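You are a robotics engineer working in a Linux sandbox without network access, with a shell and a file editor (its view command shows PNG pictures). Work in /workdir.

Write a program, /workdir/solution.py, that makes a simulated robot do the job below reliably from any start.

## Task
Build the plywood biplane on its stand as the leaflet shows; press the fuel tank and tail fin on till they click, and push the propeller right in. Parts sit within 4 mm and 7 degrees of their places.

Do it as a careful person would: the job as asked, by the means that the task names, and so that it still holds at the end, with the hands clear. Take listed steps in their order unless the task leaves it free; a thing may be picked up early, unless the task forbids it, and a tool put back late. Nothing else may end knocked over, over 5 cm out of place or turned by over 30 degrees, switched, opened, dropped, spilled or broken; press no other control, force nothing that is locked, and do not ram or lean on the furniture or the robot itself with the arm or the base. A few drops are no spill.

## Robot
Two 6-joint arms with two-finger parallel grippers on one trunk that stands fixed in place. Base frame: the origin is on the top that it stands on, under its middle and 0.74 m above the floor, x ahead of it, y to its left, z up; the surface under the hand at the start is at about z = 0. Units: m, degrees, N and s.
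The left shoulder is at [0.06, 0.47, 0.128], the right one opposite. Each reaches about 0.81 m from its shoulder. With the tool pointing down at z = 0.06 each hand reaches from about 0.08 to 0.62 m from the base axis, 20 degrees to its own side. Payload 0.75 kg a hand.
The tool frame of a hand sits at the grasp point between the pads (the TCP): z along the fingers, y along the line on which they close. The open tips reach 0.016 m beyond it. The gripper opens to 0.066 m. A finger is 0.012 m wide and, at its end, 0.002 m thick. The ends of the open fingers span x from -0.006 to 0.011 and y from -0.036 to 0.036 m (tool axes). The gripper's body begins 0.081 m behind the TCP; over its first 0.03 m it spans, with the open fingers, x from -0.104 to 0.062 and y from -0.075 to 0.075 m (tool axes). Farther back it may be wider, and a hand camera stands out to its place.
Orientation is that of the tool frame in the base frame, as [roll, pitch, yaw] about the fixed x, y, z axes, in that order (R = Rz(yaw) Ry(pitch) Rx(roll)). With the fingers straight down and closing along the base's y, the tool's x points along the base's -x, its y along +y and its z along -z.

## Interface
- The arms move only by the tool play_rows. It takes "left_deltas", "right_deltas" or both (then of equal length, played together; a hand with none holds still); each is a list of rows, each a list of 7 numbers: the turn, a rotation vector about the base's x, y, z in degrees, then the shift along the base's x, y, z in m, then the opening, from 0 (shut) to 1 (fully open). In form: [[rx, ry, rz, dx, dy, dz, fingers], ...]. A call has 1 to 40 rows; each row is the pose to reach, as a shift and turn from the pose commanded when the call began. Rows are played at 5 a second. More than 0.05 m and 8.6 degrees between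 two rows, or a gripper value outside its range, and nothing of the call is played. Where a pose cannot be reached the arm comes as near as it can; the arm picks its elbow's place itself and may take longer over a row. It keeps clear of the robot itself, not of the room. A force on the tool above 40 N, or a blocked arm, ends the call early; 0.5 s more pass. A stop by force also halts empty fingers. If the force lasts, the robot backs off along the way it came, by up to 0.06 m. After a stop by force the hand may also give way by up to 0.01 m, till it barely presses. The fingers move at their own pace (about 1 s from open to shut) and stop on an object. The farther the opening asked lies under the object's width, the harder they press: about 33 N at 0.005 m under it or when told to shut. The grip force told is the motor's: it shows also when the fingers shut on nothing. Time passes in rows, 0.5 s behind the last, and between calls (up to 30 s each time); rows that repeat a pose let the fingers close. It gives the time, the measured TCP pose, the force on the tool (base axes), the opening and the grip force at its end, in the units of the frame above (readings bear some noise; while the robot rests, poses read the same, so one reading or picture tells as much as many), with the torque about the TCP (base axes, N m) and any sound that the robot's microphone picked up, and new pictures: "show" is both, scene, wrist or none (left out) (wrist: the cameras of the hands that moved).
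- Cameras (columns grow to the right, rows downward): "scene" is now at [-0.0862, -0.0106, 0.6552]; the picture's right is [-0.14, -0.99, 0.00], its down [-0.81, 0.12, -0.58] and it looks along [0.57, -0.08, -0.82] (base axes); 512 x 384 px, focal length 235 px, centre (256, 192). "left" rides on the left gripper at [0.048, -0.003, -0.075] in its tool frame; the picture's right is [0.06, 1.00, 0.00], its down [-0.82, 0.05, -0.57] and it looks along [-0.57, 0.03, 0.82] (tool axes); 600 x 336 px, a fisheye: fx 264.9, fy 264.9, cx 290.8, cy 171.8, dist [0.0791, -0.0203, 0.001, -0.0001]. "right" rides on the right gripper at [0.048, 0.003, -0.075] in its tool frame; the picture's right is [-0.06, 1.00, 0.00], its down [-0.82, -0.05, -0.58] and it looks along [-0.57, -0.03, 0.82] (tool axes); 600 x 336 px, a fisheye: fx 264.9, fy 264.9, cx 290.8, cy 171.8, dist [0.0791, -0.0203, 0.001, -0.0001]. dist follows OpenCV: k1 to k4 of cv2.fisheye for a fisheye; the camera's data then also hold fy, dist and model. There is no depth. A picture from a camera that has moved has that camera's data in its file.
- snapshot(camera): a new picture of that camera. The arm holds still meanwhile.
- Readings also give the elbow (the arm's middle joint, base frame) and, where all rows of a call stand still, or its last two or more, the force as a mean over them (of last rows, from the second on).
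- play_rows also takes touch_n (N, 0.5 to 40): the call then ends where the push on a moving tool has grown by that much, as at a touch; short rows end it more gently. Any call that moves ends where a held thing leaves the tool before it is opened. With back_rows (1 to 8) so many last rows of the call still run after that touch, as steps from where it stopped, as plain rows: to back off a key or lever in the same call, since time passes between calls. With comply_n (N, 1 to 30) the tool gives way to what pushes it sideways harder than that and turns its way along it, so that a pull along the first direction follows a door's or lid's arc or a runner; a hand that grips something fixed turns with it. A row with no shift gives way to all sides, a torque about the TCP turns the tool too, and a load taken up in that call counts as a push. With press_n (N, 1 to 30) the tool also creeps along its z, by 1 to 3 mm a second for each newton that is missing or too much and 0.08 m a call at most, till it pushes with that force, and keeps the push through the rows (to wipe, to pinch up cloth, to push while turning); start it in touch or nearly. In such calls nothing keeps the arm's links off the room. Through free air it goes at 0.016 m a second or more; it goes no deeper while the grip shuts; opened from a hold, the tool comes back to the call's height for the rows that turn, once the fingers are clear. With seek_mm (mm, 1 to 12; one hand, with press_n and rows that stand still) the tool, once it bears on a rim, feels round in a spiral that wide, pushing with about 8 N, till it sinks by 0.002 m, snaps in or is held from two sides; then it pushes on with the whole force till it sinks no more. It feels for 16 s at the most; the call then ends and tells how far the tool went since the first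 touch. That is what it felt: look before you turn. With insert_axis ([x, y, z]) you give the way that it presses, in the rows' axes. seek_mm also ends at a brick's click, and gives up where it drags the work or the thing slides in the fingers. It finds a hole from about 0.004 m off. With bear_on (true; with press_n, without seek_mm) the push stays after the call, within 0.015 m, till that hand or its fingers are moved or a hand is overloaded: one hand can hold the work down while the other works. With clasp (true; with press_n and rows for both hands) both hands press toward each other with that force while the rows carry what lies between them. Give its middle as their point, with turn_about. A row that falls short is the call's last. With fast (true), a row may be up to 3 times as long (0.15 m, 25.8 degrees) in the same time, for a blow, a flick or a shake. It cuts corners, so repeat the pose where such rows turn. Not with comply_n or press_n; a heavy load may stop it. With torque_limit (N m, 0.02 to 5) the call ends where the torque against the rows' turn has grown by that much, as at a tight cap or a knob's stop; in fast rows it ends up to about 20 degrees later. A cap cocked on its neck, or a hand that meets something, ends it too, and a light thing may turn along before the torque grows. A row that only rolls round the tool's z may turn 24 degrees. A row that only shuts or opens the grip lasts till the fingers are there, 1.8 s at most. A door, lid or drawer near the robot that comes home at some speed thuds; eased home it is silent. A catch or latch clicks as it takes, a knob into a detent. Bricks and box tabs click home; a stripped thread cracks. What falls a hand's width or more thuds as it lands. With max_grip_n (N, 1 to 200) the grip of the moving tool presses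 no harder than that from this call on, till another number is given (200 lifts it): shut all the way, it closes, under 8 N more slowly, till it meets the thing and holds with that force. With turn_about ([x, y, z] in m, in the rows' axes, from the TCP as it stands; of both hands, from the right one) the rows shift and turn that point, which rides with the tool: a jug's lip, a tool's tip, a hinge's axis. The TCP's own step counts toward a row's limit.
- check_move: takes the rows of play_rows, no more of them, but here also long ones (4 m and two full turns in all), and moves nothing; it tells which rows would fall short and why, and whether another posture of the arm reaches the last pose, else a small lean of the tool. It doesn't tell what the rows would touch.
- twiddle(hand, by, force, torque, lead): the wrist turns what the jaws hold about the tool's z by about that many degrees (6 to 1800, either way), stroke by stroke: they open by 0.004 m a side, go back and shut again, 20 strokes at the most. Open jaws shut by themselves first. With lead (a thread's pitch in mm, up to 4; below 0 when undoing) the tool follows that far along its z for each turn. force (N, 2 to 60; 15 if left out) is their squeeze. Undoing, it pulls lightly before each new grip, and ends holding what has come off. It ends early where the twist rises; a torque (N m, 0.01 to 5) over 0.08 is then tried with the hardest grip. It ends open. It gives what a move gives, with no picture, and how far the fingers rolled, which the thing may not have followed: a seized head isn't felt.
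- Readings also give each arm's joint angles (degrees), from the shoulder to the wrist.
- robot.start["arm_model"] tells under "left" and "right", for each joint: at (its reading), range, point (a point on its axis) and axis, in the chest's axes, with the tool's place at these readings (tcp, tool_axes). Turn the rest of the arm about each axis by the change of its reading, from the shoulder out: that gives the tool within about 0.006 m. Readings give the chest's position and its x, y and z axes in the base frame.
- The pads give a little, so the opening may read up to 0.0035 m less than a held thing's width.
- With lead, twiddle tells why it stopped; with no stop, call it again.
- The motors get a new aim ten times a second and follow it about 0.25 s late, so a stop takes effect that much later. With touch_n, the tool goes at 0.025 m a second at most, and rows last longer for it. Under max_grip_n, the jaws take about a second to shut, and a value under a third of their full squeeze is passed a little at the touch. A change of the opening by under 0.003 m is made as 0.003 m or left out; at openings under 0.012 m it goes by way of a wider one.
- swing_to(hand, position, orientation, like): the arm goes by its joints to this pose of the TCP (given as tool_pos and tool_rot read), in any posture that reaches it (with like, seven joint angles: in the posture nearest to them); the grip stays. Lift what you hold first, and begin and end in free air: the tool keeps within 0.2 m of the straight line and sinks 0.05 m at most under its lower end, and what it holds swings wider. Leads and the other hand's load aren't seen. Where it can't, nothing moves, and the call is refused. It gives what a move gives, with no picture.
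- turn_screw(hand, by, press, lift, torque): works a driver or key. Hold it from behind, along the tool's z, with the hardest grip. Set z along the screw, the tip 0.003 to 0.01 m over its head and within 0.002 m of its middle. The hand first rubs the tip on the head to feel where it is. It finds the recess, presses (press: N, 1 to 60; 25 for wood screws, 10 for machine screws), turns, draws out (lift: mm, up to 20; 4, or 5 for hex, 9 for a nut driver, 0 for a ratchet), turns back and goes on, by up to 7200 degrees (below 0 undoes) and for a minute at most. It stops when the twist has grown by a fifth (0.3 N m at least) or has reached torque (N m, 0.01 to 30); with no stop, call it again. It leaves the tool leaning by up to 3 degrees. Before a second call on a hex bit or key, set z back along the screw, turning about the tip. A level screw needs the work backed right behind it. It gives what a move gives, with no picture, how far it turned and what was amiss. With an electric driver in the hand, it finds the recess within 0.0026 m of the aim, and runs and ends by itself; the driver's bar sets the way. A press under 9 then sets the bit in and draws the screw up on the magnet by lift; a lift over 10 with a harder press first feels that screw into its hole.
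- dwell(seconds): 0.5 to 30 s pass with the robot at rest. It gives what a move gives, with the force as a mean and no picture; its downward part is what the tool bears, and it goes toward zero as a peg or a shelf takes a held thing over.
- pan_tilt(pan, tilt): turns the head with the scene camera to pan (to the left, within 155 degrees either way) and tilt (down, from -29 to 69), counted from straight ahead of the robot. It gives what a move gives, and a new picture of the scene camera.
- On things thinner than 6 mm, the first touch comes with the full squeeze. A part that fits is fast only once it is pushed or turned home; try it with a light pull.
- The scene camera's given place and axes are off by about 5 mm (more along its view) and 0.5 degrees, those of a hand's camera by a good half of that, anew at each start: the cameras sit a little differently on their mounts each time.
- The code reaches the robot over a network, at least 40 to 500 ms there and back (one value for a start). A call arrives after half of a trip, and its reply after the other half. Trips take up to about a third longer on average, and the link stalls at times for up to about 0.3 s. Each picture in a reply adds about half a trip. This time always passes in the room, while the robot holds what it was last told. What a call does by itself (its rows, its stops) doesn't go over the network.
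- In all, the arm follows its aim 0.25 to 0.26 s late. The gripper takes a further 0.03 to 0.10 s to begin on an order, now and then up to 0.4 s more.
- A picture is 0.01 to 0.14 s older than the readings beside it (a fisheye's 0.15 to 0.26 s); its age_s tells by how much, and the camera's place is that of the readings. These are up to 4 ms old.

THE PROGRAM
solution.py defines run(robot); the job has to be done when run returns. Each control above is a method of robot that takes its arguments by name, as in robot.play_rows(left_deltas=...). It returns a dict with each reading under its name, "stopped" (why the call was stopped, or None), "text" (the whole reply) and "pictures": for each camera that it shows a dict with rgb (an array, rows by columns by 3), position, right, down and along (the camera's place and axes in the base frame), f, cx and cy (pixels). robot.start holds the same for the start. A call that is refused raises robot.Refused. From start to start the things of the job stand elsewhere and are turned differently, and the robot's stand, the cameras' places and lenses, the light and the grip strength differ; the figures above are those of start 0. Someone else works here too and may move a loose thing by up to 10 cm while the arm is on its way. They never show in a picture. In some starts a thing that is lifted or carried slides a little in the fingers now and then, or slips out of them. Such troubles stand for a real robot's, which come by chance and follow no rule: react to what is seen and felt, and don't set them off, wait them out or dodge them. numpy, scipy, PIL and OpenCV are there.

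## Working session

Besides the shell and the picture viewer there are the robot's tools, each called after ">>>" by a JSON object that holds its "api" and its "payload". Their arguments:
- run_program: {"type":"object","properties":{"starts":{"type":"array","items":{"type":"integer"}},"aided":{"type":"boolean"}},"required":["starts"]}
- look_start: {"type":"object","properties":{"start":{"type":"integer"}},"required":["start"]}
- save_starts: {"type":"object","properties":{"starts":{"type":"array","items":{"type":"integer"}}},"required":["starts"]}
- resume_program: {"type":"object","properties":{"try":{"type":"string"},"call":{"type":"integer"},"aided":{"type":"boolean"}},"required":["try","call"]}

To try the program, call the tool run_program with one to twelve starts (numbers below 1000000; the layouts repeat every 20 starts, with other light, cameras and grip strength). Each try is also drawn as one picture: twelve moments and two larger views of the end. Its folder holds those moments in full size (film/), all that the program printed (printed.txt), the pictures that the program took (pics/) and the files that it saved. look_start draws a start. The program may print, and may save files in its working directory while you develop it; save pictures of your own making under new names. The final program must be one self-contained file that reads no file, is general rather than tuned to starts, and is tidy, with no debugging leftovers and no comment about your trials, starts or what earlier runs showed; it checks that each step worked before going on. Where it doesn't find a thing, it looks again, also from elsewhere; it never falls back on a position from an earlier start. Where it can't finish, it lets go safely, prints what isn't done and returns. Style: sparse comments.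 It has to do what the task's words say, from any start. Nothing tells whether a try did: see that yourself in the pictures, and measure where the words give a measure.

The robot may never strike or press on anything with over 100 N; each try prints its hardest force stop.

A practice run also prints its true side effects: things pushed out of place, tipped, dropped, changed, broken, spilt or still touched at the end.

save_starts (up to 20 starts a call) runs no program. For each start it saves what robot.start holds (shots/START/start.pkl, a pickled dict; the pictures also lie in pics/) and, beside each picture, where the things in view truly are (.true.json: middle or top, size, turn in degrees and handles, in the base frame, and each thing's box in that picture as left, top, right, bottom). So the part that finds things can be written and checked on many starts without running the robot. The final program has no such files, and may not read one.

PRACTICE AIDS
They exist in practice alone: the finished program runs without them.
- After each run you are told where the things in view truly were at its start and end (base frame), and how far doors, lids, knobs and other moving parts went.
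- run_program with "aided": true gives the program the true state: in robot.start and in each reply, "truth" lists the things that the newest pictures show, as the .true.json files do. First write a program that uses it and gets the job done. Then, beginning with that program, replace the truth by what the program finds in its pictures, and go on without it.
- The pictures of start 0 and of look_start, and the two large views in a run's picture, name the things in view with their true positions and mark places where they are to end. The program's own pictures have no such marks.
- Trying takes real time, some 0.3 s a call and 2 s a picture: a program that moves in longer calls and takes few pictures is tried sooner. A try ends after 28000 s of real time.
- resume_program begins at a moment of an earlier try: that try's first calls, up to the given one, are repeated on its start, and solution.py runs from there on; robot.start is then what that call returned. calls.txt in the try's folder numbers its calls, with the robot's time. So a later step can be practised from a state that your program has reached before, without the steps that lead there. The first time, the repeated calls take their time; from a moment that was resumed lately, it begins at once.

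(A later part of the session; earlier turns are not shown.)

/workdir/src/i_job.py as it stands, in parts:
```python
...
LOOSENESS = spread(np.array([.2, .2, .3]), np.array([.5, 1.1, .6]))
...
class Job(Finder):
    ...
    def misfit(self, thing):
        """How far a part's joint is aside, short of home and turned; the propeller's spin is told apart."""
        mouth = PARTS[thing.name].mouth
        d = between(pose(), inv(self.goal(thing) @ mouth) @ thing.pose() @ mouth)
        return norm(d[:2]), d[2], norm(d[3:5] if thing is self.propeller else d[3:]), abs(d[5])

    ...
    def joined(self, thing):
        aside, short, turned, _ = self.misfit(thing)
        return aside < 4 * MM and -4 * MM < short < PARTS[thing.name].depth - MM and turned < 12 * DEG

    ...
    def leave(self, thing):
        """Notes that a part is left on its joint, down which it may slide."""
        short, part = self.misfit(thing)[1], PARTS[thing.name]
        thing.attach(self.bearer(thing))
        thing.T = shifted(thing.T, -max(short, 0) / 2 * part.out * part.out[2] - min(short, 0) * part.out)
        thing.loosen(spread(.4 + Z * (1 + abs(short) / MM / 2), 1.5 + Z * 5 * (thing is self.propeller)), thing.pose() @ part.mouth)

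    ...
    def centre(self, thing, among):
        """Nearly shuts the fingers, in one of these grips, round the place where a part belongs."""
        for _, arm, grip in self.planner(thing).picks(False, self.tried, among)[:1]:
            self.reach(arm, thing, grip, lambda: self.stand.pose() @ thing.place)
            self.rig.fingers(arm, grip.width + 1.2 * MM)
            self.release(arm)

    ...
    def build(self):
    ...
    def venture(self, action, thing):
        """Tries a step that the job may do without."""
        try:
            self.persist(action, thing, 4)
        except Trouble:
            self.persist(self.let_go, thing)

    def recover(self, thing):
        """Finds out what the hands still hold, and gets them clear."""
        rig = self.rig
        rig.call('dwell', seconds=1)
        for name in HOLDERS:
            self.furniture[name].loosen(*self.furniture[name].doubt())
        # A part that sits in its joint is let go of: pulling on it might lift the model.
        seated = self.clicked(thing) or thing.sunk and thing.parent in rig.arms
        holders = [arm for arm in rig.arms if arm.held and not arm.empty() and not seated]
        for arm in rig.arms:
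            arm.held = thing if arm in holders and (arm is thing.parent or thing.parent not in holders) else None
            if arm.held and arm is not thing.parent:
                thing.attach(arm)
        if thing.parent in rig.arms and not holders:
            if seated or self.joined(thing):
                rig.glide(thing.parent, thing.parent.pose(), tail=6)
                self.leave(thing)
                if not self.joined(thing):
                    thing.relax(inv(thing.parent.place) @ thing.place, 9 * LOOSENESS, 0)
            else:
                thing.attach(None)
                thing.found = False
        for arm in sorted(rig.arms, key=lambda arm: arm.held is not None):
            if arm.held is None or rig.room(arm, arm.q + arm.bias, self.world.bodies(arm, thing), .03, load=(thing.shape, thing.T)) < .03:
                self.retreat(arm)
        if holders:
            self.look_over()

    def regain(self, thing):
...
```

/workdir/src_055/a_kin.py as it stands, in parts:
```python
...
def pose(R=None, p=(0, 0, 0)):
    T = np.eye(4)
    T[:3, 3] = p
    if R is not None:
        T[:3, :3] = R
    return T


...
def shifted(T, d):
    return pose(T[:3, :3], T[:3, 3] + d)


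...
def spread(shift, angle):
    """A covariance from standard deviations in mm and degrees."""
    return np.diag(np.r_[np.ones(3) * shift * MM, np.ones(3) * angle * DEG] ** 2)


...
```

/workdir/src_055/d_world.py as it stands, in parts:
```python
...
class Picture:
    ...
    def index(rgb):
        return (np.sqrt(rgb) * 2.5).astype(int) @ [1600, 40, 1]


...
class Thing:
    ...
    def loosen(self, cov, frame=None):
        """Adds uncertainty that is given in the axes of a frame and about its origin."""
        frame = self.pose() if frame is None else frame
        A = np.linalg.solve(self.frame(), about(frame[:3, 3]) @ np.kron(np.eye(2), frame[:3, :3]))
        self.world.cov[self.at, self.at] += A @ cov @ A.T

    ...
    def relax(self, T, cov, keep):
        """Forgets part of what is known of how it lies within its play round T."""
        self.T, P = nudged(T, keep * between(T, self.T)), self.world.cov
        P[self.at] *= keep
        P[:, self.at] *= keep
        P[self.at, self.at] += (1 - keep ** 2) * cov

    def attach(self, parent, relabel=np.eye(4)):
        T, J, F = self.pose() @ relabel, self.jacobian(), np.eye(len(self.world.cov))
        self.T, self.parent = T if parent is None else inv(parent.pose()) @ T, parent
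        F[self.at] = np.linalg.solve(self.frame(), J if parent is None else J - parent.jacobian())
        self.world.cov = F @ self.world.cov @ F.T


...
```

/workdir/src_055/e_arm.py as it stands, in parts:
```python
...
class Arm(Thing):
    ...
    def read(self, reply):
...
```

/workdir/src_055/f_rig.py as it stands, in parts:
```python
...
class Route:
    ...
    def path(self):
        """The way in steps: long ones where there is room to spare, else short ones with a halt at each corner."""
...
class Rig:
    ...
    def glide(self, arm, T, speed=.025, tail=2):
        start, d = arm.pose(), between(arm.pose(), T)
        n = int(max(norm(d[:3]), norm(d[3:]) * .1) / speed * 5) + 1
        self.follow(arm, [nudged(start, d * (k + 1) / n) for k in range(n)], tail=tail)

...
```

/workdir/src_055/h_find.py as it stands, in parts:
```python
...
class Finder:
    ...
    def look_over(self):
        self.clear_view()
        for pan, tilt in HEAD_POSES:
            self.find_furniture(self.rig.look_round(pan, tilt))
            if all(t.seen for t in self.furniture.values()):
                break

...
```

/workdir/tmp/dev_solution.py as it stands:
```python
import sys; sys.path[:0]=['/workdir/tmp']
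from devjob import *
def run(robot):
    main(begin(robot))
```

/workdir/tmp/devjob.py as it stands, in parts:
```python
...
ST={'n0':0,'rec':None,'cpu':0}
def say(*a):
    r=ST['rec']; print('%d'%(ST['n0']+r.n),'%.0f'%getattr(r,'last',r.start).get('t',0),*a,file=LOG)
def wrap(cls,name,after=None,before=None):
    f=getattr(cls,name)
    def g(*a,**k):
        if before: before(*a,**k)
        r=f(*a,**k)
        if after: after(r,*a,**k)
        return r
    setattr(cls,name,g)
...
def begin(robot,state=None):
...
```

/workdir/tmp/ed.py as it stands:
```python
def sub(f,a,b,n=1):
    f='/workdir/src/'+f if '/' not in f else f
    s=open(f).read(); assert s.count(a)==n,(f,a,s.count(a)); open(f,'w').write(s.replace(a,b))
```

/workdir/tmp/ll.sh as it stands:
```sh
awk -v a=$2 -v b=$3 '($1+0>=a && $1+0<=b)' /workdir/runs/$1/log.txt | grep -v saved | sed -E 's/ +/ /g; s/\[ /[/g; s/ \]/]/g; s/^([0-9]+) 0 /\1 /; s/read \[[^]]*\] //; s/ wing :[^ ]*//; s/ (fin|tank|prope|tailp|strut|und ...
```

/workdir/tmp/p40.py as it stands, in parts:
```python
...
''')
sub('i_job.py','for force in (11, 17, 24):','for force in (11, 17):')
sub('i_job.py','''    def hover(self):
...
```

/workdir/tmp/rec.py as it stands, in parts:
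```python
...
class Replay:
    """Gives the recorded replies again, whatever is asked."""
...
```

```bash
cd /workdir; W=140 bash tmp/ll.sh 057_start342 250 275; W=140 bash tmp/ll.sh 057_start342 397 420; ls runs/057_start342/ov | sort -n | tr '\n' ' ' | cut -c1-600
```

```text
250 618 took upper wing w 47.0 [1.6 0. 0. -0. -0.1 -0.1]
252 look *stand:0.87/69 *upper:0.84/227
252 plan upper wing 0.0 [('left', 48, [1.0, -0.0, 3.0], [-0.0, 0.0, -1.0])]
254 look *stand:0.95/35 fusel:0.97/67 *fusel:0.89/90 *upper:0.91/227
254 stage [-2.6 2.6 14. 1. 0. 0. 0.] seen [-5. 0. 38.3] rot [0.7 -0.3 0.1] S [300.1 48.8]
255 631 !! play_rows stopped in row 4 (left hand): the held thing left the tool; the commanded pose is now the measured one
255 631 TROUBLE a move ended early: stopped in row 4 (left hand): the held thing left the tool; the commanded pose is now the measured one
255 631 > recover upper wing
256 633 > search upper wing
259 640 look stand:0.81/32 fusel:0.96/62 lower:0.77/24 fusel:0.50/35
259 640 leaflet True [526. 93.]
262 look stand:0.99/75 lower:0.95/82 fusel:0.78/169
262 identify upper wing False [314. 69. 163.] [0.13 -0.07 0.99] z [0.1 -0.1 1.]
262 identify upper wing False [314. 69. 163.] [0.13 -0.07 0.99] z [0.1 -0.1 1.]
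264 look stand:0.96/155 fusel:0.99/27 lower:0.94/72 fusel:0.90/101
264 identify upper wing False [314. 69. 163.] [0.12 -0.07 0.99] z [0.1 -0.1 1.]
264 identify upper wing False [314. 69. 163.] [0.12 -0.07 0.99] z [0.1 -0.1 1.]
266 660 look stand:0.85/32 fusel:0.97/60 lower:0.74/20 fusel:0.48/46
266 660 leaflet True [525. 92.]
268 look stand:0.03/33 lower:0.01/54 fusel:0.52/41
268 identify upper wing False [314. 69. 163.] [0.12 -0.07 0.99] z [0.1 -0.1 1.]
268 identify upper wing False [314. 69. 163.] [0.12 -0.07 0.99] z [0.1 -0.1 1.]
270 look stand:0.96/92 lower:0.88/86 fusel:0.84/116
270 identify upper wing False [314. 69. 163.] [0.12 -0.07 0.99] z [0.1 -0.1 1.]
270 identify upper wing False [314. 69. 163.] [0.12 -0.07 0.99] z [0.1 -0.1 1.]
272 look stand:0.97/148 fusel:1.00/39 lower:0.88/62 fusel:0.84/47
272 identify upper wing False [314. 69. 163.] [0.12 -0.07 0.99] z [0.1 -0.1 1.]
272 identify upper wing False [314. 69. 163.] [0.12 -0.07 0.99] z [0.1 -0.1 1.]
275 look stand:0.95/159 fusel:1.00/42 lower:0.93/106 fusel:0.84/133
275 identify upper wing False [314. 69. 163.] [0.12 -0.07 0.99] z [0.1 -0.1 1.]
275 identify upper wing False [314. 69. 163.] [0.12 -0.07 0.99] z [0.1 -0.1 1.]
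397 1143 > search upper wing
399 1152 look stand:0.79/33 fusel:0.95/62 lower:0.70/24 fusel:0.48/37
399 1152 leaflet True [527. 93.]
401 look stand:0.99/71 fusel:0.03/17 lower:0.95/88 fusel:0.71/166
401 identify upper wing False [361. 118. 18.] [0.13 0.08 0.99] z [0.1 0.1 1.]
401 identify upper wing False [361. 118. 18.] [0.13 0.08 0.99] z [0.1 0.1 1.]
403 look stand:0.90/112 fusel:0.54/22 lower:0.89/130 fusel:0.69/125
403 identify upper wing False [361. 118. 18.] [0.13 0.08 0.99] z [0.1 0.1 1.]
403 identify upper wing True [340. 59. 130.] [-0.01 -0.02 1.] z [0. 0. 1.]
406 look stand:0.95/21 lower:0.78/119 fusel:0.85/63 *upper:0.85/257
406 > drag upper wing
410 look *stand:0.96/57 fusel:0.99/91 fusel:0.94/121 *upper:0.78/173
412 look *stand:0.98/58 fusel:1.00/80 fusel:0.97/143 *upper:0.81/195
418 1208 > towed [-14. -79. 0. -0. -0. -122.]
174.jpg 177.jpg 179.jpg 185.jpg 187.jpg 189.jpg 191.jpg 194.jpg 196.jpg 204.jpg 209.jpg 211.jpg 216.jpg 218.jpg 220.jpg 222.jpg 224.jpg 227.jpg 229.jpg 231.jpg 233.jpg 235.jpg 239.jpg 242.jpg 245.jpg 247.jpg 252.jpg 254.jpg 259.jpg 262.jpg 264.jpg 266.jpg 268.jpg 270.jpg 272.jpg 275.jpg 279.jpg 283.jpg 285.jpg 287.jpg 290.jpg 292.jpg 295.jpg 297.jpg 300.jpg 303.jpg 306.jpg 308.jpg 311.jpg 313.jpg 316.jpg 319.jpg 321.jpg 323.jpg 325.jpg 328.jpg 330.jpg 332.jpg 334.jpg 336.jpg 338.jpg 340.jpg 342.jpg 345.jpg 348.jpg 351.jpg 354.jpg 357.jpg 360.jpg 362.jpg 365.jpg 367.jpg 370.jpg 373.jpg 376.jpg 
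```

```bash
cd /workdir; python3 tmp/v.py 057_start342 259 262 264 270 403 406 c2 s0.72; sed -n 120,150p src/h_find.py
```

```text
                score = sum(cv2.matchTemplate(maps[m], (material == m).astype(np.float32), cv2.TM_CCORR) for m in maps)
                v, u = np.unravel_index(score.argmax(), score.shape)
                found.append((score[v, u] * (pitch * self.picture.f) ** 2, placed(wide[v + half, u + half])))
        return found

    def agreement(self, name, T, rays=3000):
        """The evidence under the thing's silhouette, in all and on average, and how much of it is in view."""
        own = self.laden(name, T)
        uv = self.picture.project(apply(inv(self.view) @ T, SHAPES[name].skin))
        lo, hi = np.maximum(uv.min(0), 0), np.minimum(uv.max(0), self.picture.size - 1)
        step = max(1, np.sqrt(np.prod(np.maximum(hi - lo, 0)) / rays))
        grid = np.stack(np.meshgrid(np.arange(lo[0], hi[0], step), np.arange(lo[1], hi[1], step)), -1).reshape(-1, 2).round()
        _, body, material, _ = cast(own + self.known, self.view[:3, 3], self.picture.rays(grid) @ self.view[:3, :3].T)
        mine = (body >= 0) & (body < len(own))
        u, v = grid[mine].astype(int).T
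        evidence = self.evidence[v, u, material[mine]].sum()
        return evidence * step ** 2, evidence / max(len(u), 1), self.picture.within(uv, 0).mean()

    def candidates(self, name, ups, hunches=()):
        shape, tried, results = SHAPES[name], [], []
        guesses = [g for point, box in self.blobs(shape) for g in self.guesses(name, point, box, ups)]
        guesses = sorted(guesses + [(self.agreement(name, T, 500)[0] * 1.3, T) for T in hunches], key=lambda g: -g[0])
        for score, T in guesses[:150]:
            corners = np.vstack([apply(B, s.corners) for s, B in self.laden(name, T)])
            if score <= max(.4 * guesses[0][0], 0) or len(tried) >= (10 if max([0] + [r[0] for r in results]) > .8 else 30):
                break
            if any(norm(corners[::2, None] - other, axis=2).min(1).max() < min(.3 * shape.radius, .025) for other in tried):
                continue
            tried.append(corners)
            free = np.array([1, 1, 1] if name in PARTS else [.02, .02, 1])
            for k in (1, .4):
```

View /workdir/tmp/o.png

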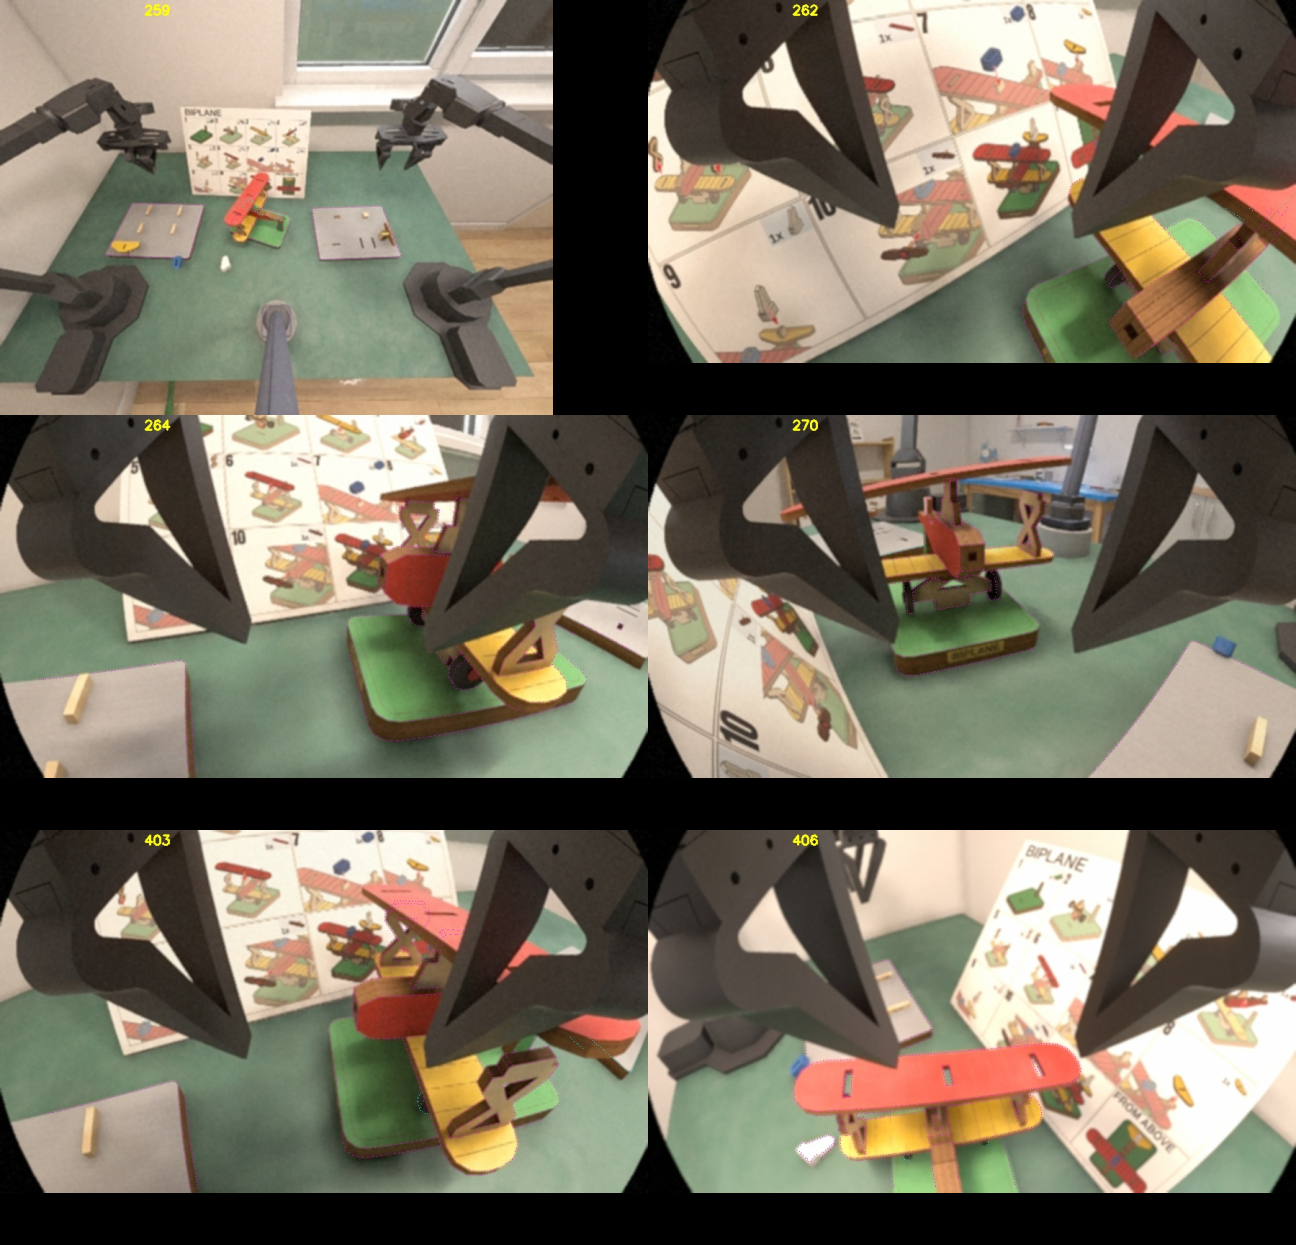

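```bash
cd /workdir/tmp; cat > /tmp/e5.py <<'EOF'
import sys; sys.path.insert(0,'/workdir/tmp')
from ed import sub
s=open('/workdir/src/i_job.py').read()
a=s.index('        if thing.parent in rig.arms and not holders:\n'); b=s.index('        for arm in sorted(rig.arms, key=lambda arm: arm.held is not None):')
s=s[:a]+'''        freed = thing.parent in rig.arms and not holders
        if freed and (seated or self.joined(thing)):
            rig.glide(thing.parent, thing.parent.pose(), tail=6)
            self.leave(thing)
            if not self.joined(thing):
                thing.relax(inv(thing.parent.place) @ thing.place, 9 * LOOSENESS, 0)
        elif freed:
            self.lose(thing)
'''+s[b:]
open('/workdir/src/i_job.py','w').write(s)
sub('i_job.py','''        if holders:
            self.look_over()
''','''        if holders or freed and thing.found:
            self.look_over()

    def lose(self, thing):
        """Notes that a part has dropped. Over its place, the upper wing may have come to lie on the struts."""
        aside, short, *_ = self.misfit(thing)
        thing.attach(None)
        thing.found = thing is self.upper_wing and aside < .05
        if thing.found:
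            thing.T = shifted(thing.T, (PARTS[thing.name].depth - short) * Z)
            thing.loosen(spread(np.array([15, 15, 4]), 8))
''',1)
EOF
python3 /tmp/e5.py; cd /tmp/w; export OMP_NUM_THREADS=1; grep -n "saved\|resumed" /workdir/runs/057_start342/log.txt; cat > d3.py <<'EOF'
import sys; sys.path[:0]=['/workdir/tmp']
from devjob import *
run='057_start342'
R=Replay(run); job=begin(R,'%s/state_5.pkl'%run); R.n=ST['n0']-196
for a in job.rig.arms: a.adrift=False
wrap(Job,'look_over',lambda r,s:say('wing',s.upper_wing.seen,s.upper_wing.centre().round(3),s.upper_wing.pose()[:3,2].round(2)))
try:
    job.venture(job.level,job.fuselage); job.build()
except End as e: print(e)
EOF
python3 d3.py; tail -8 log.txt | cut -c1-150
```

```text
19:196 488 resumed right False True [10.3  2.5 10.9  2.8]
50:239 0 saved 5 call 43
289:476 0 saved 6 call 280
a move ended early: stopped in row 4 (left hand): the held thing left the tool; the commanded pose is now the measured one
call 68 play_rows
255 631  TROUBLE a move ended early: stopped in row 4 (left hand): the held thing left the tool; the commanded pose is now the measured one
255 631  > recover upper wing
256 633  > look_over
259 640   look stand:0.95/28 wing :1.00/58 fusel:0.96/62 lower:0.94/19 fusel:0.82/25 upper:0.81/36
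259 640  leaflet True [526.  93.]
259 640 wing True [0.32 0.07 0.14] [ 0.17 -0.08  0.98]
262 0   look stand:0.98/74 under:0.83/27 lower:0.94/83 fusel:0.84/146 *upper:0.94/73
262 0  plan upper wing 0.1  [('left', 48, [0.0, 0.0, 3.0], [0.0, 0.0, -1.0])]
```

```bash
cd /workdir && df -h . | tail -1 && cp tmp/dev_solution.py solution.py && export OMP_NUM_THREADS=1 && timeout 500 python3 tmp/fake.py 7 2>&1 | tail -5; ls runs | tail -5
```

```text
/dev/vda        252G   35G   47G  43% /
done 10
056_start350
056_start351
056_start352
057_start342
058_start342
```

>>> {"api": "run_program", "payload": {"starts": [353,354,355,356,357,358,359,360,361,362,363,364]}}

```text
start 353: the program ran to its end; ended at 1052 s after 499 calls; force stops 0; side effects: none; picture: runs/059_start353/film.png
truly, at the start (base frame, m): biplane stand middle [0.297, -0.028, 0.041], turned 56.0 degrees; undercarriage middle [0.091, -0.233, 0.036], turned -2.0 degrees; lower wing middle [0.275, 0.258, 0.028], turned -84.0 degrees; fuselage middle [0.295, -0.169, 0.035], turned 88.0 degrees; wing strut middle [0.258, -0.365, 0.036], turned -85.0 degrees; wing strut middle [0.262, -0.403, 0.036], turned -85.0 degrees; upper wing middle [0.347, 0.266, 0.028], turned -84.0 degrees; tailplane middle [0.197, 0.323, 0.028], turned -84.0 degrees; propeller middle [0.281, -0.438, 0.043], turned 5.0 degrees; fuel tank middle [0.131, 0.131, 0.007], turned -84.0 degrees; tail fin middle [0.276, 0.114, 0.006], turned 35.0 degrees; wing parts board middle [0.28, 0.259, 0.013], turned -84.0 degrees; fuselage parts board middle [0.303, -0.345, 0.025], turned -85.0 degrees; biplane leaflet middle [0.562, -0.054, 0.133], turned -92.0 degrees
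truly, at the end (base frame, m): biplane stand middle [0.296, -0.029, 0.041], turned 55.0 degrees; undercarriage middle [0.317, -0.044, 0.043], turned 55.0 degrees; lower wing middle [0.318, -0.044, 0.063], turned -124.0 degrees; fuselage middle [0.294, -0.028, 0.101], turned 55.0 degrees; wing strut middle [0.361, 0.02, 0.092], turned -124.0 degrees; wing strut middle [0.274, -0.109, 0.092], turned -124.0 degrees; upper wing middle [0.317, -0.044, 0.121], turned -124.0 degrees; tailplane middle [0.238, 0.012, 0.095], turned 55.0 degrees; propeller middle [0.358, -0.072, 0.086], turned 56.0 degrees; fuel tank middle [0.318, -0.044, 0.131], turned -125.0 degrees; tail fin middle [0.237, 0.013, 0.12], turned 55.0 degrees; fuselage parts board middle [0.302, -0.345, 0.025], turned -85.0 degrees; wing parts board middle [0.28, 0.259, 0.013], turned -84.0 degrees; biplane leaflet middle [0.562, -0.054, 0.133], turned -92.0 degrees
done 10

start 354: the program ran to its end; ended at 1033 s after 402 calls; force stops 0; side effects: none; picture: runs/059_start354/film.png
truly, at the start (base frame, m): biplane stand middle [0.344, 0.059, 0.041], turned 41.0 degrees; undercarriage middle [0.303, -0.155, 0.04], turned -91.0 degrees; lower wing middle [0.339, 0.333, 0.028], turned -82.0 degrees; fuselage middle [0.402, -0.206, 0.051], turned 179.0 degrees; wing strut middle [0.304, -0.237, 0.036], turned -91.0 degrees; wing strut middle [0.303, -0.275, 0.036], turned -91.0 degrees; upper wing middle [0.411, 0.343, 0.028], turned -82.0 degrees; tailplane middle [0.258, 0.394, 0.028], turned -82.0 degrees; propeller middle [0.319, -0.311, 0.043], turned -1.0 degrees; fuel tank middle [0.178, 0.278, 0.007], turned 63.0 degrees; tail fin middle [0.175, 0.191, 0.006],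 turned 135.0 degrees; wing parts board middle [0.344, 0.333, 0.013], turned -82.0 degrees; fuselage parts board middle [0.35, -0.221, 0.025], turned -91.0 degrees; biplane leaflet middle [0.596, 0.09, 0.133], turned -83.0 degrees
truly, at the end (base frame, m): biplane stand middle [0.343, 0.055, 0.041], turned 40.0 degrees; undercarriage middle [0.359, 0.035, 0.043], turned -140.0 degrees; lower wing middle [0.36, 0.035, 0.063], turned -139.0 degrees; fuselage middle [0.341, 0.056, 0.101], turned 41.0 degrees; wing strut middle [0.418, 0.086, 0.092], turned 41.0 degrees; wing strut middle [0.301, -0.017, 0.092], turned -139.0 degrees; upper wing middle [0.359, 0.035, 0.121], turned -139.0 degrees; tailplane middle [0.296, 0.108, 0.095], turned 40.0 degrees; propeller middle [0.393, -0.003, 0.086], turned 43.0 degrees; fuel tank middle [0.359, 0.035, 0.131], turned 41.0 degrees; tail fin middle [0.295, 0.109, 0.12], turned 42.0 degrees; wing parts board middle [0.344, 0.333, 0.013], turned -82.0 degrees; fuselage parts board middle [0.348, -0.222, 0.025], turned -91.0 degrees; biplane leaflet middle [0.596, 0.09, 0.133], turned -83.0 degrees
done 10

start 355: the program ran to its end; ended at 1253 s after 565 calls; force stops 0; side effects: none; picture: runs/059_start355/film.png
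truly, at the start (base frame, m): biplane stand middle [0.286, -0.029, 0.041], turned -94.0 degrees; undercarriage middle [0.248, -0.239, 0.04], turned -98.0 degrees; lower wing middle [0.264, 0.243, 0.028], turned -85.0 degrees; fuselage middle [0.34, -0.304, 0.051], turned 172.0 degrees; wing strut middle [0.239, -0.321, 0.036], turned -98.0 degrees; wing strut middle [0.233, -0.358, 0.036], turned -98.0 degrees; upper wing middle [0.336, 0.249, 0.028], turned -85.0 degrees; tailplane middle [0.186, 0.307, 0.028], turned -85.0 degrees; propeller middle [0.244, -0.397, 0.043], turned -8.0 degrees; fuel tank middle [0.159, 0.171, 0.018], turned 98.0 degrees; tail fin middle [0.261, 0.086, 0.006], turned -31.0 degrees; fuselage parts board middle [0.286, -0.311, 0.025], turned -98.0 degrees; wing parts board middle [0.269, 0.243, 0.013], turned -85.0 degrees; biplane leaflet middle [0.539, 0.001, 0.133], turned -96.0 degrees
truly, at the end (base frame, m): biplane stand middle [0.285, -0.032, 0.041], turned -93.0 degrees; undercarriage middle [0.26, -0.03, 0.043], turned -93.0 degrees; lower wing middle [0.259, -0.03, 0.063], turned -93.0 degrees; fuselage middle [0.288, -0.032, 0.101], turned -93.0 degrees; wing strut middle [0.255, -0.108, 0.092], turned -93.0 degrees; wing strut middle [0.263, 0.047, 0.092], turned -93.0 degrees; upper wing middle [0.26, -0.031, 0.121], turned -93.0 degrees; tailplane middle [0.357, -0.035, 0.095], turned -93.0 degrees; propeller middle [0.21, -0.028, 0.086], turned -94.0 degrees; fuel tank middle [0.26, -0.031, 0.131], turned -92.0 degrees; tail fin middle [0.358, -0.035, 0.12], turned -92.0 degrees; fuselage parts board middle [0.286, -0.312, 0.025], turned -98.0 degrees; wing parts board middle [0.269, 0.243, 0.013], turned -85.0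 degrees; biplane leaflet middle [0.539, 0.001, 0.133], turned -96.0 degrees
done 10

start 356: the program ran to its end; ended at 1006 s after 477 calls; force stops 0; side effects: none; picture: runs/059_start356/film.png
truly, at the start (base frame, m): biplane stand middle [0.324, 0.061, 0.041], turned -117.0 degrees; undercarriage middle [0.277, -0.122, 0.04], turned -94.0 degrees; lower wing middle [0.297, 0.391, 0.028], turned -79.0 degrees; fuselage middle [0.373, -0.179, 0.051], turned 176.0 degrees; wing strut middle [0.273, -0.204, 0.036], turned -94.0 degrees; wing strut middle [0.271, -0.242, 0.036], turned -94.0 degrees; upper wing middle [0.369, 0.405, 0.028], turned -79.0 degrees; tailplane middle [0.214, 0.448, 0.028], turned -79.0 degrees; propeller middle [0.284, -0.279, 0.043], turned -4.0 degrees; fuel tank middle [0.232, 0.356, 0.023], turned 11.0 degrees; tail fin middle [0.283, 0.232, 0.006], turned -81.0 degrees; fuselage parts board middle [0.32, -0.191, 0.025], turned -94.0 degrees; biplane leaflet middle [0.602, 0.09, 0.133], turned -88.0 degrees; wing parts board middle [0.302, 0.392, 0.013], turned -79.0 degrees
truly, at the end (base frame, m): biplane stand middle [0.321, 0.055, 0.041], turned -115.0 degrees; undercarriage middle [0.297, 0.066, 0.043], turned -115.0 degrees; lower wing middle [0.297, 0.066, 0.063], turned -115.0 degrees; fuselage middle [0.323, 0.053, 0.101], turned -116.0 degrees; wing strut middle [0.265, -0.005, 0.092], turned 65.0 degrees; wing strut middle [0.33, 0.137, 0.092], turned -115.0 degrees; upper wing middle [0.298, 0.066, 0.121], turned -115.0 degrees; tailplane middle [0.385, 0.023, 0.095], turned -116.0 degrees; propeller middle [0.253, 0.088, 0.086], turned -116.0 degrees; fuel tank middle [0.297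, 0.066, 0.131], turned 64.0 degrees; tail fin middle [0.386, 0.022, 0.12], turned -116.0 degrees; wing parts board middle [0.302, 0.392, 0.013], turned -79.0 degrees; fuselage parts board middle [0.319, -0.191, 0.025], turned -93.0 degrees; biplane leaflet middle [0.602, 0.09, 0.133], turned -88.0 degrees
done 10

start 357: the program ran to its end; ended at 1045 s after 450 calls; force stops 0; side effects: none; picture: runs/059_start357/film.png
truly, at the start (base frame, m): biplane stand middle [0.285, 0.077, 0.041], turned 89.0 degrees; undercarriage middle [0.311, -0.128, 0.04], turned -88.0 degrees; lower wing middle [0.328, 0.439, 0.028], turned -90.0 degrees; fuselage middle [0.413, -0.175, 0.051], turned -178.0 degrees; wing strut middle [0.316, -0.21, 0.036], turned -88.0 degrees; wing strut middle [0.317, -0.248, 0.036], turned -88.0 degrees; upper wing middle [0.401, 0.439, 0.028], turned -90.0 degrees; tailplane middle [0.258, 0.512, 0.028], turned -90.0 degrees; propeller middle [0.335, -0.284, 0.043], turned 2.0 degrees; fuel tank middle [0.192, 0.434, 0.007], turned -107.0 degrees; tail fin middle [0.153, 0.268, 0.006], turned -55.0 degrees; fuselage parts board middle [0.361, -0.192, 0.025], turned -88.0 degrees; wing parts board middle [0.333, 0.439, 0.013], turned -90.0 degrees; biplane leaflet middle [0.606, 0.045, 0.133], turned -89.0 degrees
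truly, at the end (base frame, m): biplane stand middle [0.282, 0.073, 0.041], turned 87.0 degrees; undercarriage middle [0.308, 0.072, 0.043], turned -93.0 degrees; lower wing middle [0.308, 0.072, 0.063], turned -93.0 degrees; fuselage middle [0.28, 0.073, 0.101], turned 88.0 degrees; wing strut middle [0.313, 0.149, 0.092], turned 87.0 degrees; wing strut middle [0.304, -0.006, 0.092], turned -94.0 degrees; upper wing middle [0.308, 0.072, 0.121], turned -93.0 degrees; tailplane middle [0.212, 0.075, 0.095], turned 88.0 degrees; propeller middle [0.358, 0.07, 0.086], turned 88.0 degrees; fuel tank middle [0.308, 0.072, 0.131], turned -92.0 degrees; tail fin middle [0.21, 0.075, 0.12], turned 87.0 degrees; wing parts board middle [0.333, 0.439, 0.013], turned -90.0 degrees; fuselage parts board middle [0.359, -0.194, 0.025], turned -88.0 degrees; biplane leaflet middle [0.606, 0.045, 0.133], turned -89.0 degrees
done 10

start 358: the program ran to its end; ended at 1112 s after 486 calls; force stops 0; side effects: none; picture: runs/059_start358/film.png
truly, at the start (base frame, m): biplane stand middle [0.297, 0.077, 0.041], turned -100.0 degrees; undercarriage middle [0.362, -0.335, 0.036], turned 172.0 degrees; lower wing middle [0.334, 0.433, 0.028], turned -79.0 degrees; fuselage middle [0.446, 0.169, 0.035], turned 3.0 degrees; wing strut middle [0.304, -0.181, 0.036], turned -92.0 degrees; wing strut middle [0.303, -0.219, 0.036], turned -92.0 degrees; upper wing middle [0.406, 0.447, 0.028], turned -79.0 degrees; tailplane middle [0.251, 0.49, 0.028], turned -79.0 degrees; propeller middle [0.317, -0.256, 0.043], turned -2.0 degrees; fuel tank middle [0.292, 0.261, 0.007], turned 53.0 degrees; tail fin middle [0.253, 0.191, 0.006], turned -174.0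 degrees; fuselage parts board middle [0.351, -0.167, 0.025], turned -92.0 degrees; wing parts board middle [0.339, 0.434, 0.013], turned -79.0 degrees; biplane leaflet middle [0.604, 0.146, 0.133], turned -93.0 degrees
truly, at the end (base frame, m): biplane stand middle [0.296, 0.074, 0.041], turned -100.0 degrees; undercarriage middle [0.27, 0.079, 0.043], turned -100.0 degrees; lower wing middle [0.27, 0.079, 0.063], turned -100.0 degrees; fuselage middle [0.298, 0.075, 0.101], turned -99.0 degrees; wing strut middle [0.257, 0.002, 0.092], turned -100.0 degrees; wing strut middle [0.283, 0.156, 0.092], turned -100.0 degrees; upper wing middle [0.27, 0.079, 0.121], turned -100.0 degrees; tailplane middle [0.366, 0.063, 0.095], turned -99.0 degrees; propeller middle [0.22, 0.087, 0.086], turned -99.0 degrees; fuel tank middle [0.27, 0.079, 0.131], turned 81.0 degrees; tail fin middle [0.367, 0.063, 0.12], turned -99.0 degrees; wing parts board middle [0.339, 0.434, 0.013], turned -79.0 degrees; fuselage parts board middle [0.35, -0.168, 0.025], turned -92.0 degrees; biplane leaflet middle [0.604, 0.146, 0.133], turned -93.0 degrees
done 10

start 359: the program ran to its end; ended at 1066 s after 490 calls; force stops 0; side effects: none; picture: runs/059_start359/film.png
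truly, at the start (base frame, m): biplane stand middle [0.278, -0.049, 0.041], turned 89.0 degrees; undercarriage middle [0.116, -0.16, 0.036], turned 63.0 degrees; lower wing middle [0.27, 0.259, 0.028], turned -58.0 degrees; fuselage middle [0.177, -0.342, 0.035], turned -178.0 degrees; wing strut middle [0.29, -0.36, 0.036], turned -88.0 degrees; wing strut middle [0.291, -0.398, 0.036], turned -88.0 degrees; upper wing middle [0.332, 0.297, 0.028], turned -58.0 degrees; tailplane middle [0.172, 0.282, 0.028], turned -58.0 degrees; propeller middle [0.308, -0.434, 0.043], turned 2.0 degrees; fuel tank middle [0.214, 0.152, 0.016], turned 87.0 degrees; tail fin middle [0.208, 0.118, 0.006], turned 121.0 degrees; fuselage parts board middle [0.336, -0.343, 0.025], turned -88.0 degrees; wing parts board middle [0.274, 0.261, 0.013], turned -58.0 degrees; biplane leaflet middle [0.616, -0.034, 0.133], turned -88.0 degrees
truly, at the end (base frame, m): biplane stand middle [0.278, -0.051, 0.041], turned 88.0 degrees; undercarriage middle [0.305, -0.052, 0.043], turned -92.0 degrees; lower wing middle [0.305, -0.052, 0.063], turned 88.0 degrees; fuselage middle [0.277, -0.05, 0.101], turned 88.0 degrees; wing strut middle [0.308, 0.026, 0.092], turned -92.0 degrees; wing strut middle [0.302, -0.13, 0.092], turned -92.0 degrees; upper wing middle [0.305, -0.052, 0.121], turned -92.0 degrees; tailplane middle [0.208, -0.048, 0.095], turned 88.0 degrees; propeller middle [0.355, -0.054, 0.086], turned 89.0 degrees; fuel tank middle [0.305, -0.052, 0.131], turned 87.0 degrees; tail fin middle [0.207, -0.047, 0.12], turned 88.0 degrees; fuselage parts board middle [0.335, -0.343, 0.025], turned -89.0 degrees; wing parts board middle [0.274, 0.261, 0.013], turned -58.0 degrees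; biplane leaflet middle [0.616, -0.034, 0.133], turned -88.0 degrees
done 10

start 360: the program ran to its end; ended at 1045 s after 462 calls; force stops 0; side effects: none; picture: runs/059_start360/film.png
truly, at the start (base frame, m): biplane stand middle [0.252, -0.013, 0.041], turned 118.0 degrees; undercarriage middle [0.281, -0.161, 0.036], turned 176.0 degrees; lower wing middle [0.275, 0.263, 0.028], turned -91.0 degrees; fuselage middle [0.29, -0.547, 0.035], turned -94.0 degrees; wing strut middle [0.247, -0.376, 0.036], turned -93.0 degrees; wing strut middle [0.244, -0.414, 0.036], turned -93.0 degrees; upper wing middle [0.348, 0.262, 0.028], turned -91.0 degrees; tailplane middle [0.206, 0.336, 0.028], turned -91.0 degrees; propeller middle [0.258, -0.452, 0.043], turned -3.0 degrees; fuel tank middle [0.135, 0.202, 0.007], turned 89.0 degrees; tail fin middle [0.203, 0.177, 0.038], turned -1.0 degrees; wing parts board middle [0.28, 0.263, 0.013], turned -91.0 degrees; biplane leaflet middle [0.534, -0.045, 0.133], turned -93.0 degrees; fuselage parts board middle [0.293, -0.363, 0.025], turned -93.0 degrees
truly, at the end (base frame, m): biplane stand middle [0.236, -0.025, 0.041], turned 117.0 degrees; undercarriage middle [0.259, -0.013, 0.043], turned 117.0 degrees; lower wing middle [0.259, -0.013, 0.063], turned -63.0 degrees; fuselage middle [0.234, -0.026, 0.101], turned 117.0 degrees; wing strut middle [0.224, 0.056, 0.092], turned 117.0 degrees; wing strut middle [0.295, -0.082, 0.092], turned -63.0 degrees; upper wing middle [0.259, -0.013, 0.121], turned -63.0 degrees; tailplane middle [0.173, -0.058, 0.095], turned 118.0 degrees; propeller middle [0.303, 0.01, 0.086], turned 118.0 degrees; fuel tank middle [0.259, -0.013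, 0.131], turned -63.0 degrees; tail fin middle [0.172, -0.058, 0.12], turned 117.0 degrees; fuselage parts board middle [0.293, -0.364, 0.025], turned -93.0 degrees; wing parts board middle [0.28, 0.263, 0.013], turned -91.0 degrees; biplane leaflet middle [0.534, -0.045, 0.133], turned -93.0 degrees
done 10

start 361: the program ran to its end; ended at 1078 s after 486 calls; force stops 0; side effects: none; picture: runs/059_start361/film.png
truly, at the start (base frame, m): biplane stand middle [0.328, 0.07, 0.041], turned -101.0 degrees; undercarriage middle [0.294, -0.165, 0.04], turned -83.0 degrees; lower wing middle [0.33, 0.356, 0.028], turned -94.0 degrees; fuselage middle [0.167, -0.164, 0.035], turned -166.0 degrees; wing strut middle [0.307, -0.246, 0.036], turned -83.0 degrees; wing strut middle [0.312, -0.284, 0.036], turned -83.0 degrees; upper wing middle [0.403, 0.35, 0.028], turned -94.0 degrees; tailplane middle [0.265, 0.433, 0.028], turned -94.0 degrees; propeller middle [0.333, -0.318, 0.043], turned 7.0 degrees; fuel tank middle [0.194, 0.308, 0.007], turned 14.0 degrees; tail fin middle [0.17, 0.223, 0.006], turned -116.0 degrees; wing parts board middle [0.335, 0.355, 0.013], turned -94.0 degrees; fuselage parts board middle [0.351, -0.224, 0.025], turned -83.0 degrees; biplane leaflet middle [0.602, 0.048, 0.133], turned -93.0 degrees
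truly, at the end (base frame, m): biplane stand middle [0.325, 0.065, 0.041], turned -100.0 degrees; undercarriage middle [0.299, 0.07, 0.043], turned -100.0 degrees; lower wing middle [0.3, 0.069, 0.063], turned -99.0 degrees; fuselage middle [0.328, 0.065, 0.101], turned -98.0 degrees; wing strut middle [0.288, -0.008, 0.092], turned -98.0 degrees; wing strut middle [0.311, 0.147, 0.092], turned -99.0 degrees; upper wing middle [0.3, 0.069, 0.121], turned -99.0 degrees; tailplane middle [0.395, 0.056, 0.095], turned -97.0 degrees; propeller middle [0.25, 0.076, 0.086], turned -98.0 degrees; fuel tank middle [0.299, 0.07, 0.131], turned 82.0 degrees; tail fin middle [0.397, 0.056, 0.12], turned -98.0 degrees; wing parts board middle [0.335, 0.355, 0.013], turned -94.0 degrees; fuselage parts board middle [0.349, -0.225, 0.025], turned -83.0 degrees; biplane leaflet middle [0.602, 0.048, 0.133], turned -93.0 degrees
done 10

start 362: the program ran to its end; ended at 1116 s after 490 calls; force stops 0; side effects: none; picture: runs/059_start362/film.png
truly, at the start (base frame, m): biplane stand middle [0.299, 0.051, 0.041], turned 159.0 degrees; undercarriage middle [0.118, -0.034, 0.036], turned -122.0 degrees; lower wing middle [0.281, 0.391, 0.028], turned -93.0 degrees; fuselage middle [0.322, -0.239, 0.051], turned -178.0 degrees; wing strut middle [0.225, -0.273, 0.036], turned -88.0 degrees; wing strut middle [0.226, -0.311, 0.036], turned -88.0 degrees; upper wing middle [0.354, 0.388, 0.028], turned -93.0 degrees; tailplane middle [0.213, 0.467, 0.028], turned -93.0 degrees; propeller middle [0.243, -0.347, 0.043], turned 2.0 degrees; fuel tank middle [0.168, 0.298, 0.015], turned -94.0 degrees; tail fin middle [0.166, 0.157, 0.006], turned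 32.0 degrees; biplane leaflet middle [0.524, 0.098, 0.133], turned -93.0 degrees; fuselage parts board middle [0.27, -0.255, 0.025], turned -88.0 degrees; wing parts board middle [0.286, 0.391, 0.013], turned -93.0 degrees
truly, at the end (base frame, m): biplane stand middle [0.299, 0.051, 0.041], turned 159.0 degrees; undercarriage middle [0.308, 0.075, 0.043], turned 159.0 degrees; lower wing middle [0.308, 0.075, 0.063], turned -21.0 degrees; fuselage middle [0.298, 0.048, 0.101], turned 159.0 degrees; wing strut middle [0.235, 0.103, 0.092], turned -21.0 degrees; wing strut middle [0.381, 0.047, 0.092], turned -21.0 degrees; upper wing middle [0.308, 0.075, 0.121], turned -21.0 degrees; tailplane middle [0.273, -0.015, 0.095], turned 158.0 degrees; propeller middle [0.326, 0.121, 0.086], turned 159.0 degrees; fuel tank middle [0.308, 0.075, 0.131], turned 158.0 degrees; tail fin middle [0.273, -0.017, 0.12], turned 159.0 degrees; wing parts board middle [0.286, 0.391, 0.013], turned -93.0 degrees; fuselage parts board middle [0.27, -0.255, 0.025], turned -88.0 degrees; biplane leaflet middle [0.524, 0.098, 0.133], turned -93.0 degrees
done 10

start 363: the program ran to its end; ended at 1115 s after 503 calls; force stops 0; side effects: none; picture: runs/059_start363/film.png
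truly, at the start (base frame, m): biplane stand middle [0.305, 0.044, 0.041], turned 93.0 degrees; undercarriage middle [0.153, -0.343, 0.036], turned 90.0 degrees; lower wing middle [0.27, 0.344, 0.028], turned -108.0 degrees; fuselage middle [0.14, -0.102, 0.035], turned 177.0 degrees; wing strut middle [0.24, -0.277, 0.036], turned -91.0 degrees; wing strut middle [0.24, -0.315, 0.036], turned -91.0 degrees; upper wing middle [0.339, 0.322, 0.028], turned -108.0 degrees; tailplane middle [0.224, 0.435, 0.028], turned -108.0 degrees; propeller middle [0.256, -0.351, 0.043], turned -1.0 degrees; fuel tank middle [0.157, 0.367, 0.007], turned 52.0 degrees; tail fin middle [0.21, 0.198, 0.006], turned 143.0 degrees; wing parts board middle [0.274, 0.343, 0.013], turned -108.0 degrees; biplane leaflet middle [0.546, 0.076, 0.133], turned -92.0 degrees; fuselage parts board middle [0.287, -0.261, 0.025], turned -91.0 degrees
truly, at the end (base frame, m): biplane stand middle [0.303, 0.04, 0.041], turned 91.0 degrees; undercarriage middle [0.329, 0.041, 0.043], turned -89.0 degrees; lower wing middle [0.329, 0.041, 0.063], turned 91.0 degrees; fuselage middle [0.301, 0.04, 0.101], turned 92.0 degrees; wing strut middle [0.328, 0.119, 0.092], turned 91.0 degrees; wing strut middle [0.33, -0.037, 0.092], turned -90.0 degrees; upper wing middle [0.329, 0.041, 0.121], turned -89.0 degrees; tailplane middle [0.232, 0.037, 0.095], turned 93.0 degrees; propeller middle [0.379, 0.043, 0.086], turned 93.0 degrees; fuel tank middle [0.329, 0.041, 0.131], turned -87.0 degrees; tail fin middle [0.231, 0.037, 0.12], turned 93.0 degrees; wing parts board middle [0.275, 0.343, 0.013], turned -108.0 degrees; fuselage parts board middle [0.286, -0.262, 0.025], turned -91.0 degrees; biplane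 leaflet middle [0.546, 0.076, 0.133], turned -92.0 degrees
done 10

start 364: the program ran to its end; ended at 1055 s after 490 calls; force stops 0; side effects: none; picture: runs/059_start364/film.png
truly, at the start (base frame, m): biplane stand middle [0.248, -0.054, 0.041], turned -91.0 degrees; undercarriage middle [0.252, -0.292, 0.04], turned -86.0 degrees; lower wing middle [0.291, 0.18, 0.028], turned -86.0 degrees; fuselage middle [0.251, -0.171, 0.035], turned -72.0 degrees; wing strut middle [0.26, -0.374, 0.036], turned -86.0 degrees; wing strut middle [0.262, -0.412, 0.036], turned -86.0 degrees; upper wing middle [0.364, 0.185, 0.028], turned -86.0 degrees; tailplane middle [0.216, 0.248, 0.028], turned -86.0 degrees; propeller middle [0.281, -0.447, 0.043], turned 4.0 degrees; fuel tank middle [0.222, 0.154, 0.023], turned 4.0 degrees; tail fin middle [0.127, 0.126, 0.006], turned -52.0 degrees; wing parts board middle [0.296, 0.18, 0.013], turned -86.0 degrees; biplane leaflet middle [0.568, -0.005, 0.133], turned -89.0 degrees; fuselage parts board middle [0.304, -0.355, 0.025], turned -86.0 degrees
truly, at the end (base frame, m): biplane stand middle [0.248, -0.055, 0.041], turned -91.0 degrees; undercarriage middle [0.222, -0.055, 0.043], turned -91.0 degrees; lower wing middle [0.222, -0.055, 0.063], turned -90.0 degrees; fuselage middle [0.25, -0.055, 0.101], turned -90.0 degrees; wing strut middle [0.222, -0.133, 0.092], turned -89.0 degrees; wing strut middle [0.222, 0.023, 0.092], turned -90.0 degrees; upper wing middle [0.222, -0.055, 0.121], turned -90.0 degrees; tailplane middle [0.319, -0.055, 0.095], turned -91.0 degrees; propeller middle [0.172, -0.055, 0.086], turned -90.0 degrees; fuel tank middle [0.222, -0.055, 0.131],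 turned -90.0 degrees; tail fin middle [0.32, -0.055, 0.12], turned -90.0 degrees; fuselage parts board middle [0.303, -0.355, 0.025], turned -86.0 degrees; wing parts board middle [0.296, 0.18, 0.013], turned -86.0 degrees; biplane leaflet middle [0.568, -0.005, 0.133], turned -89.0 degrees
done 10
```

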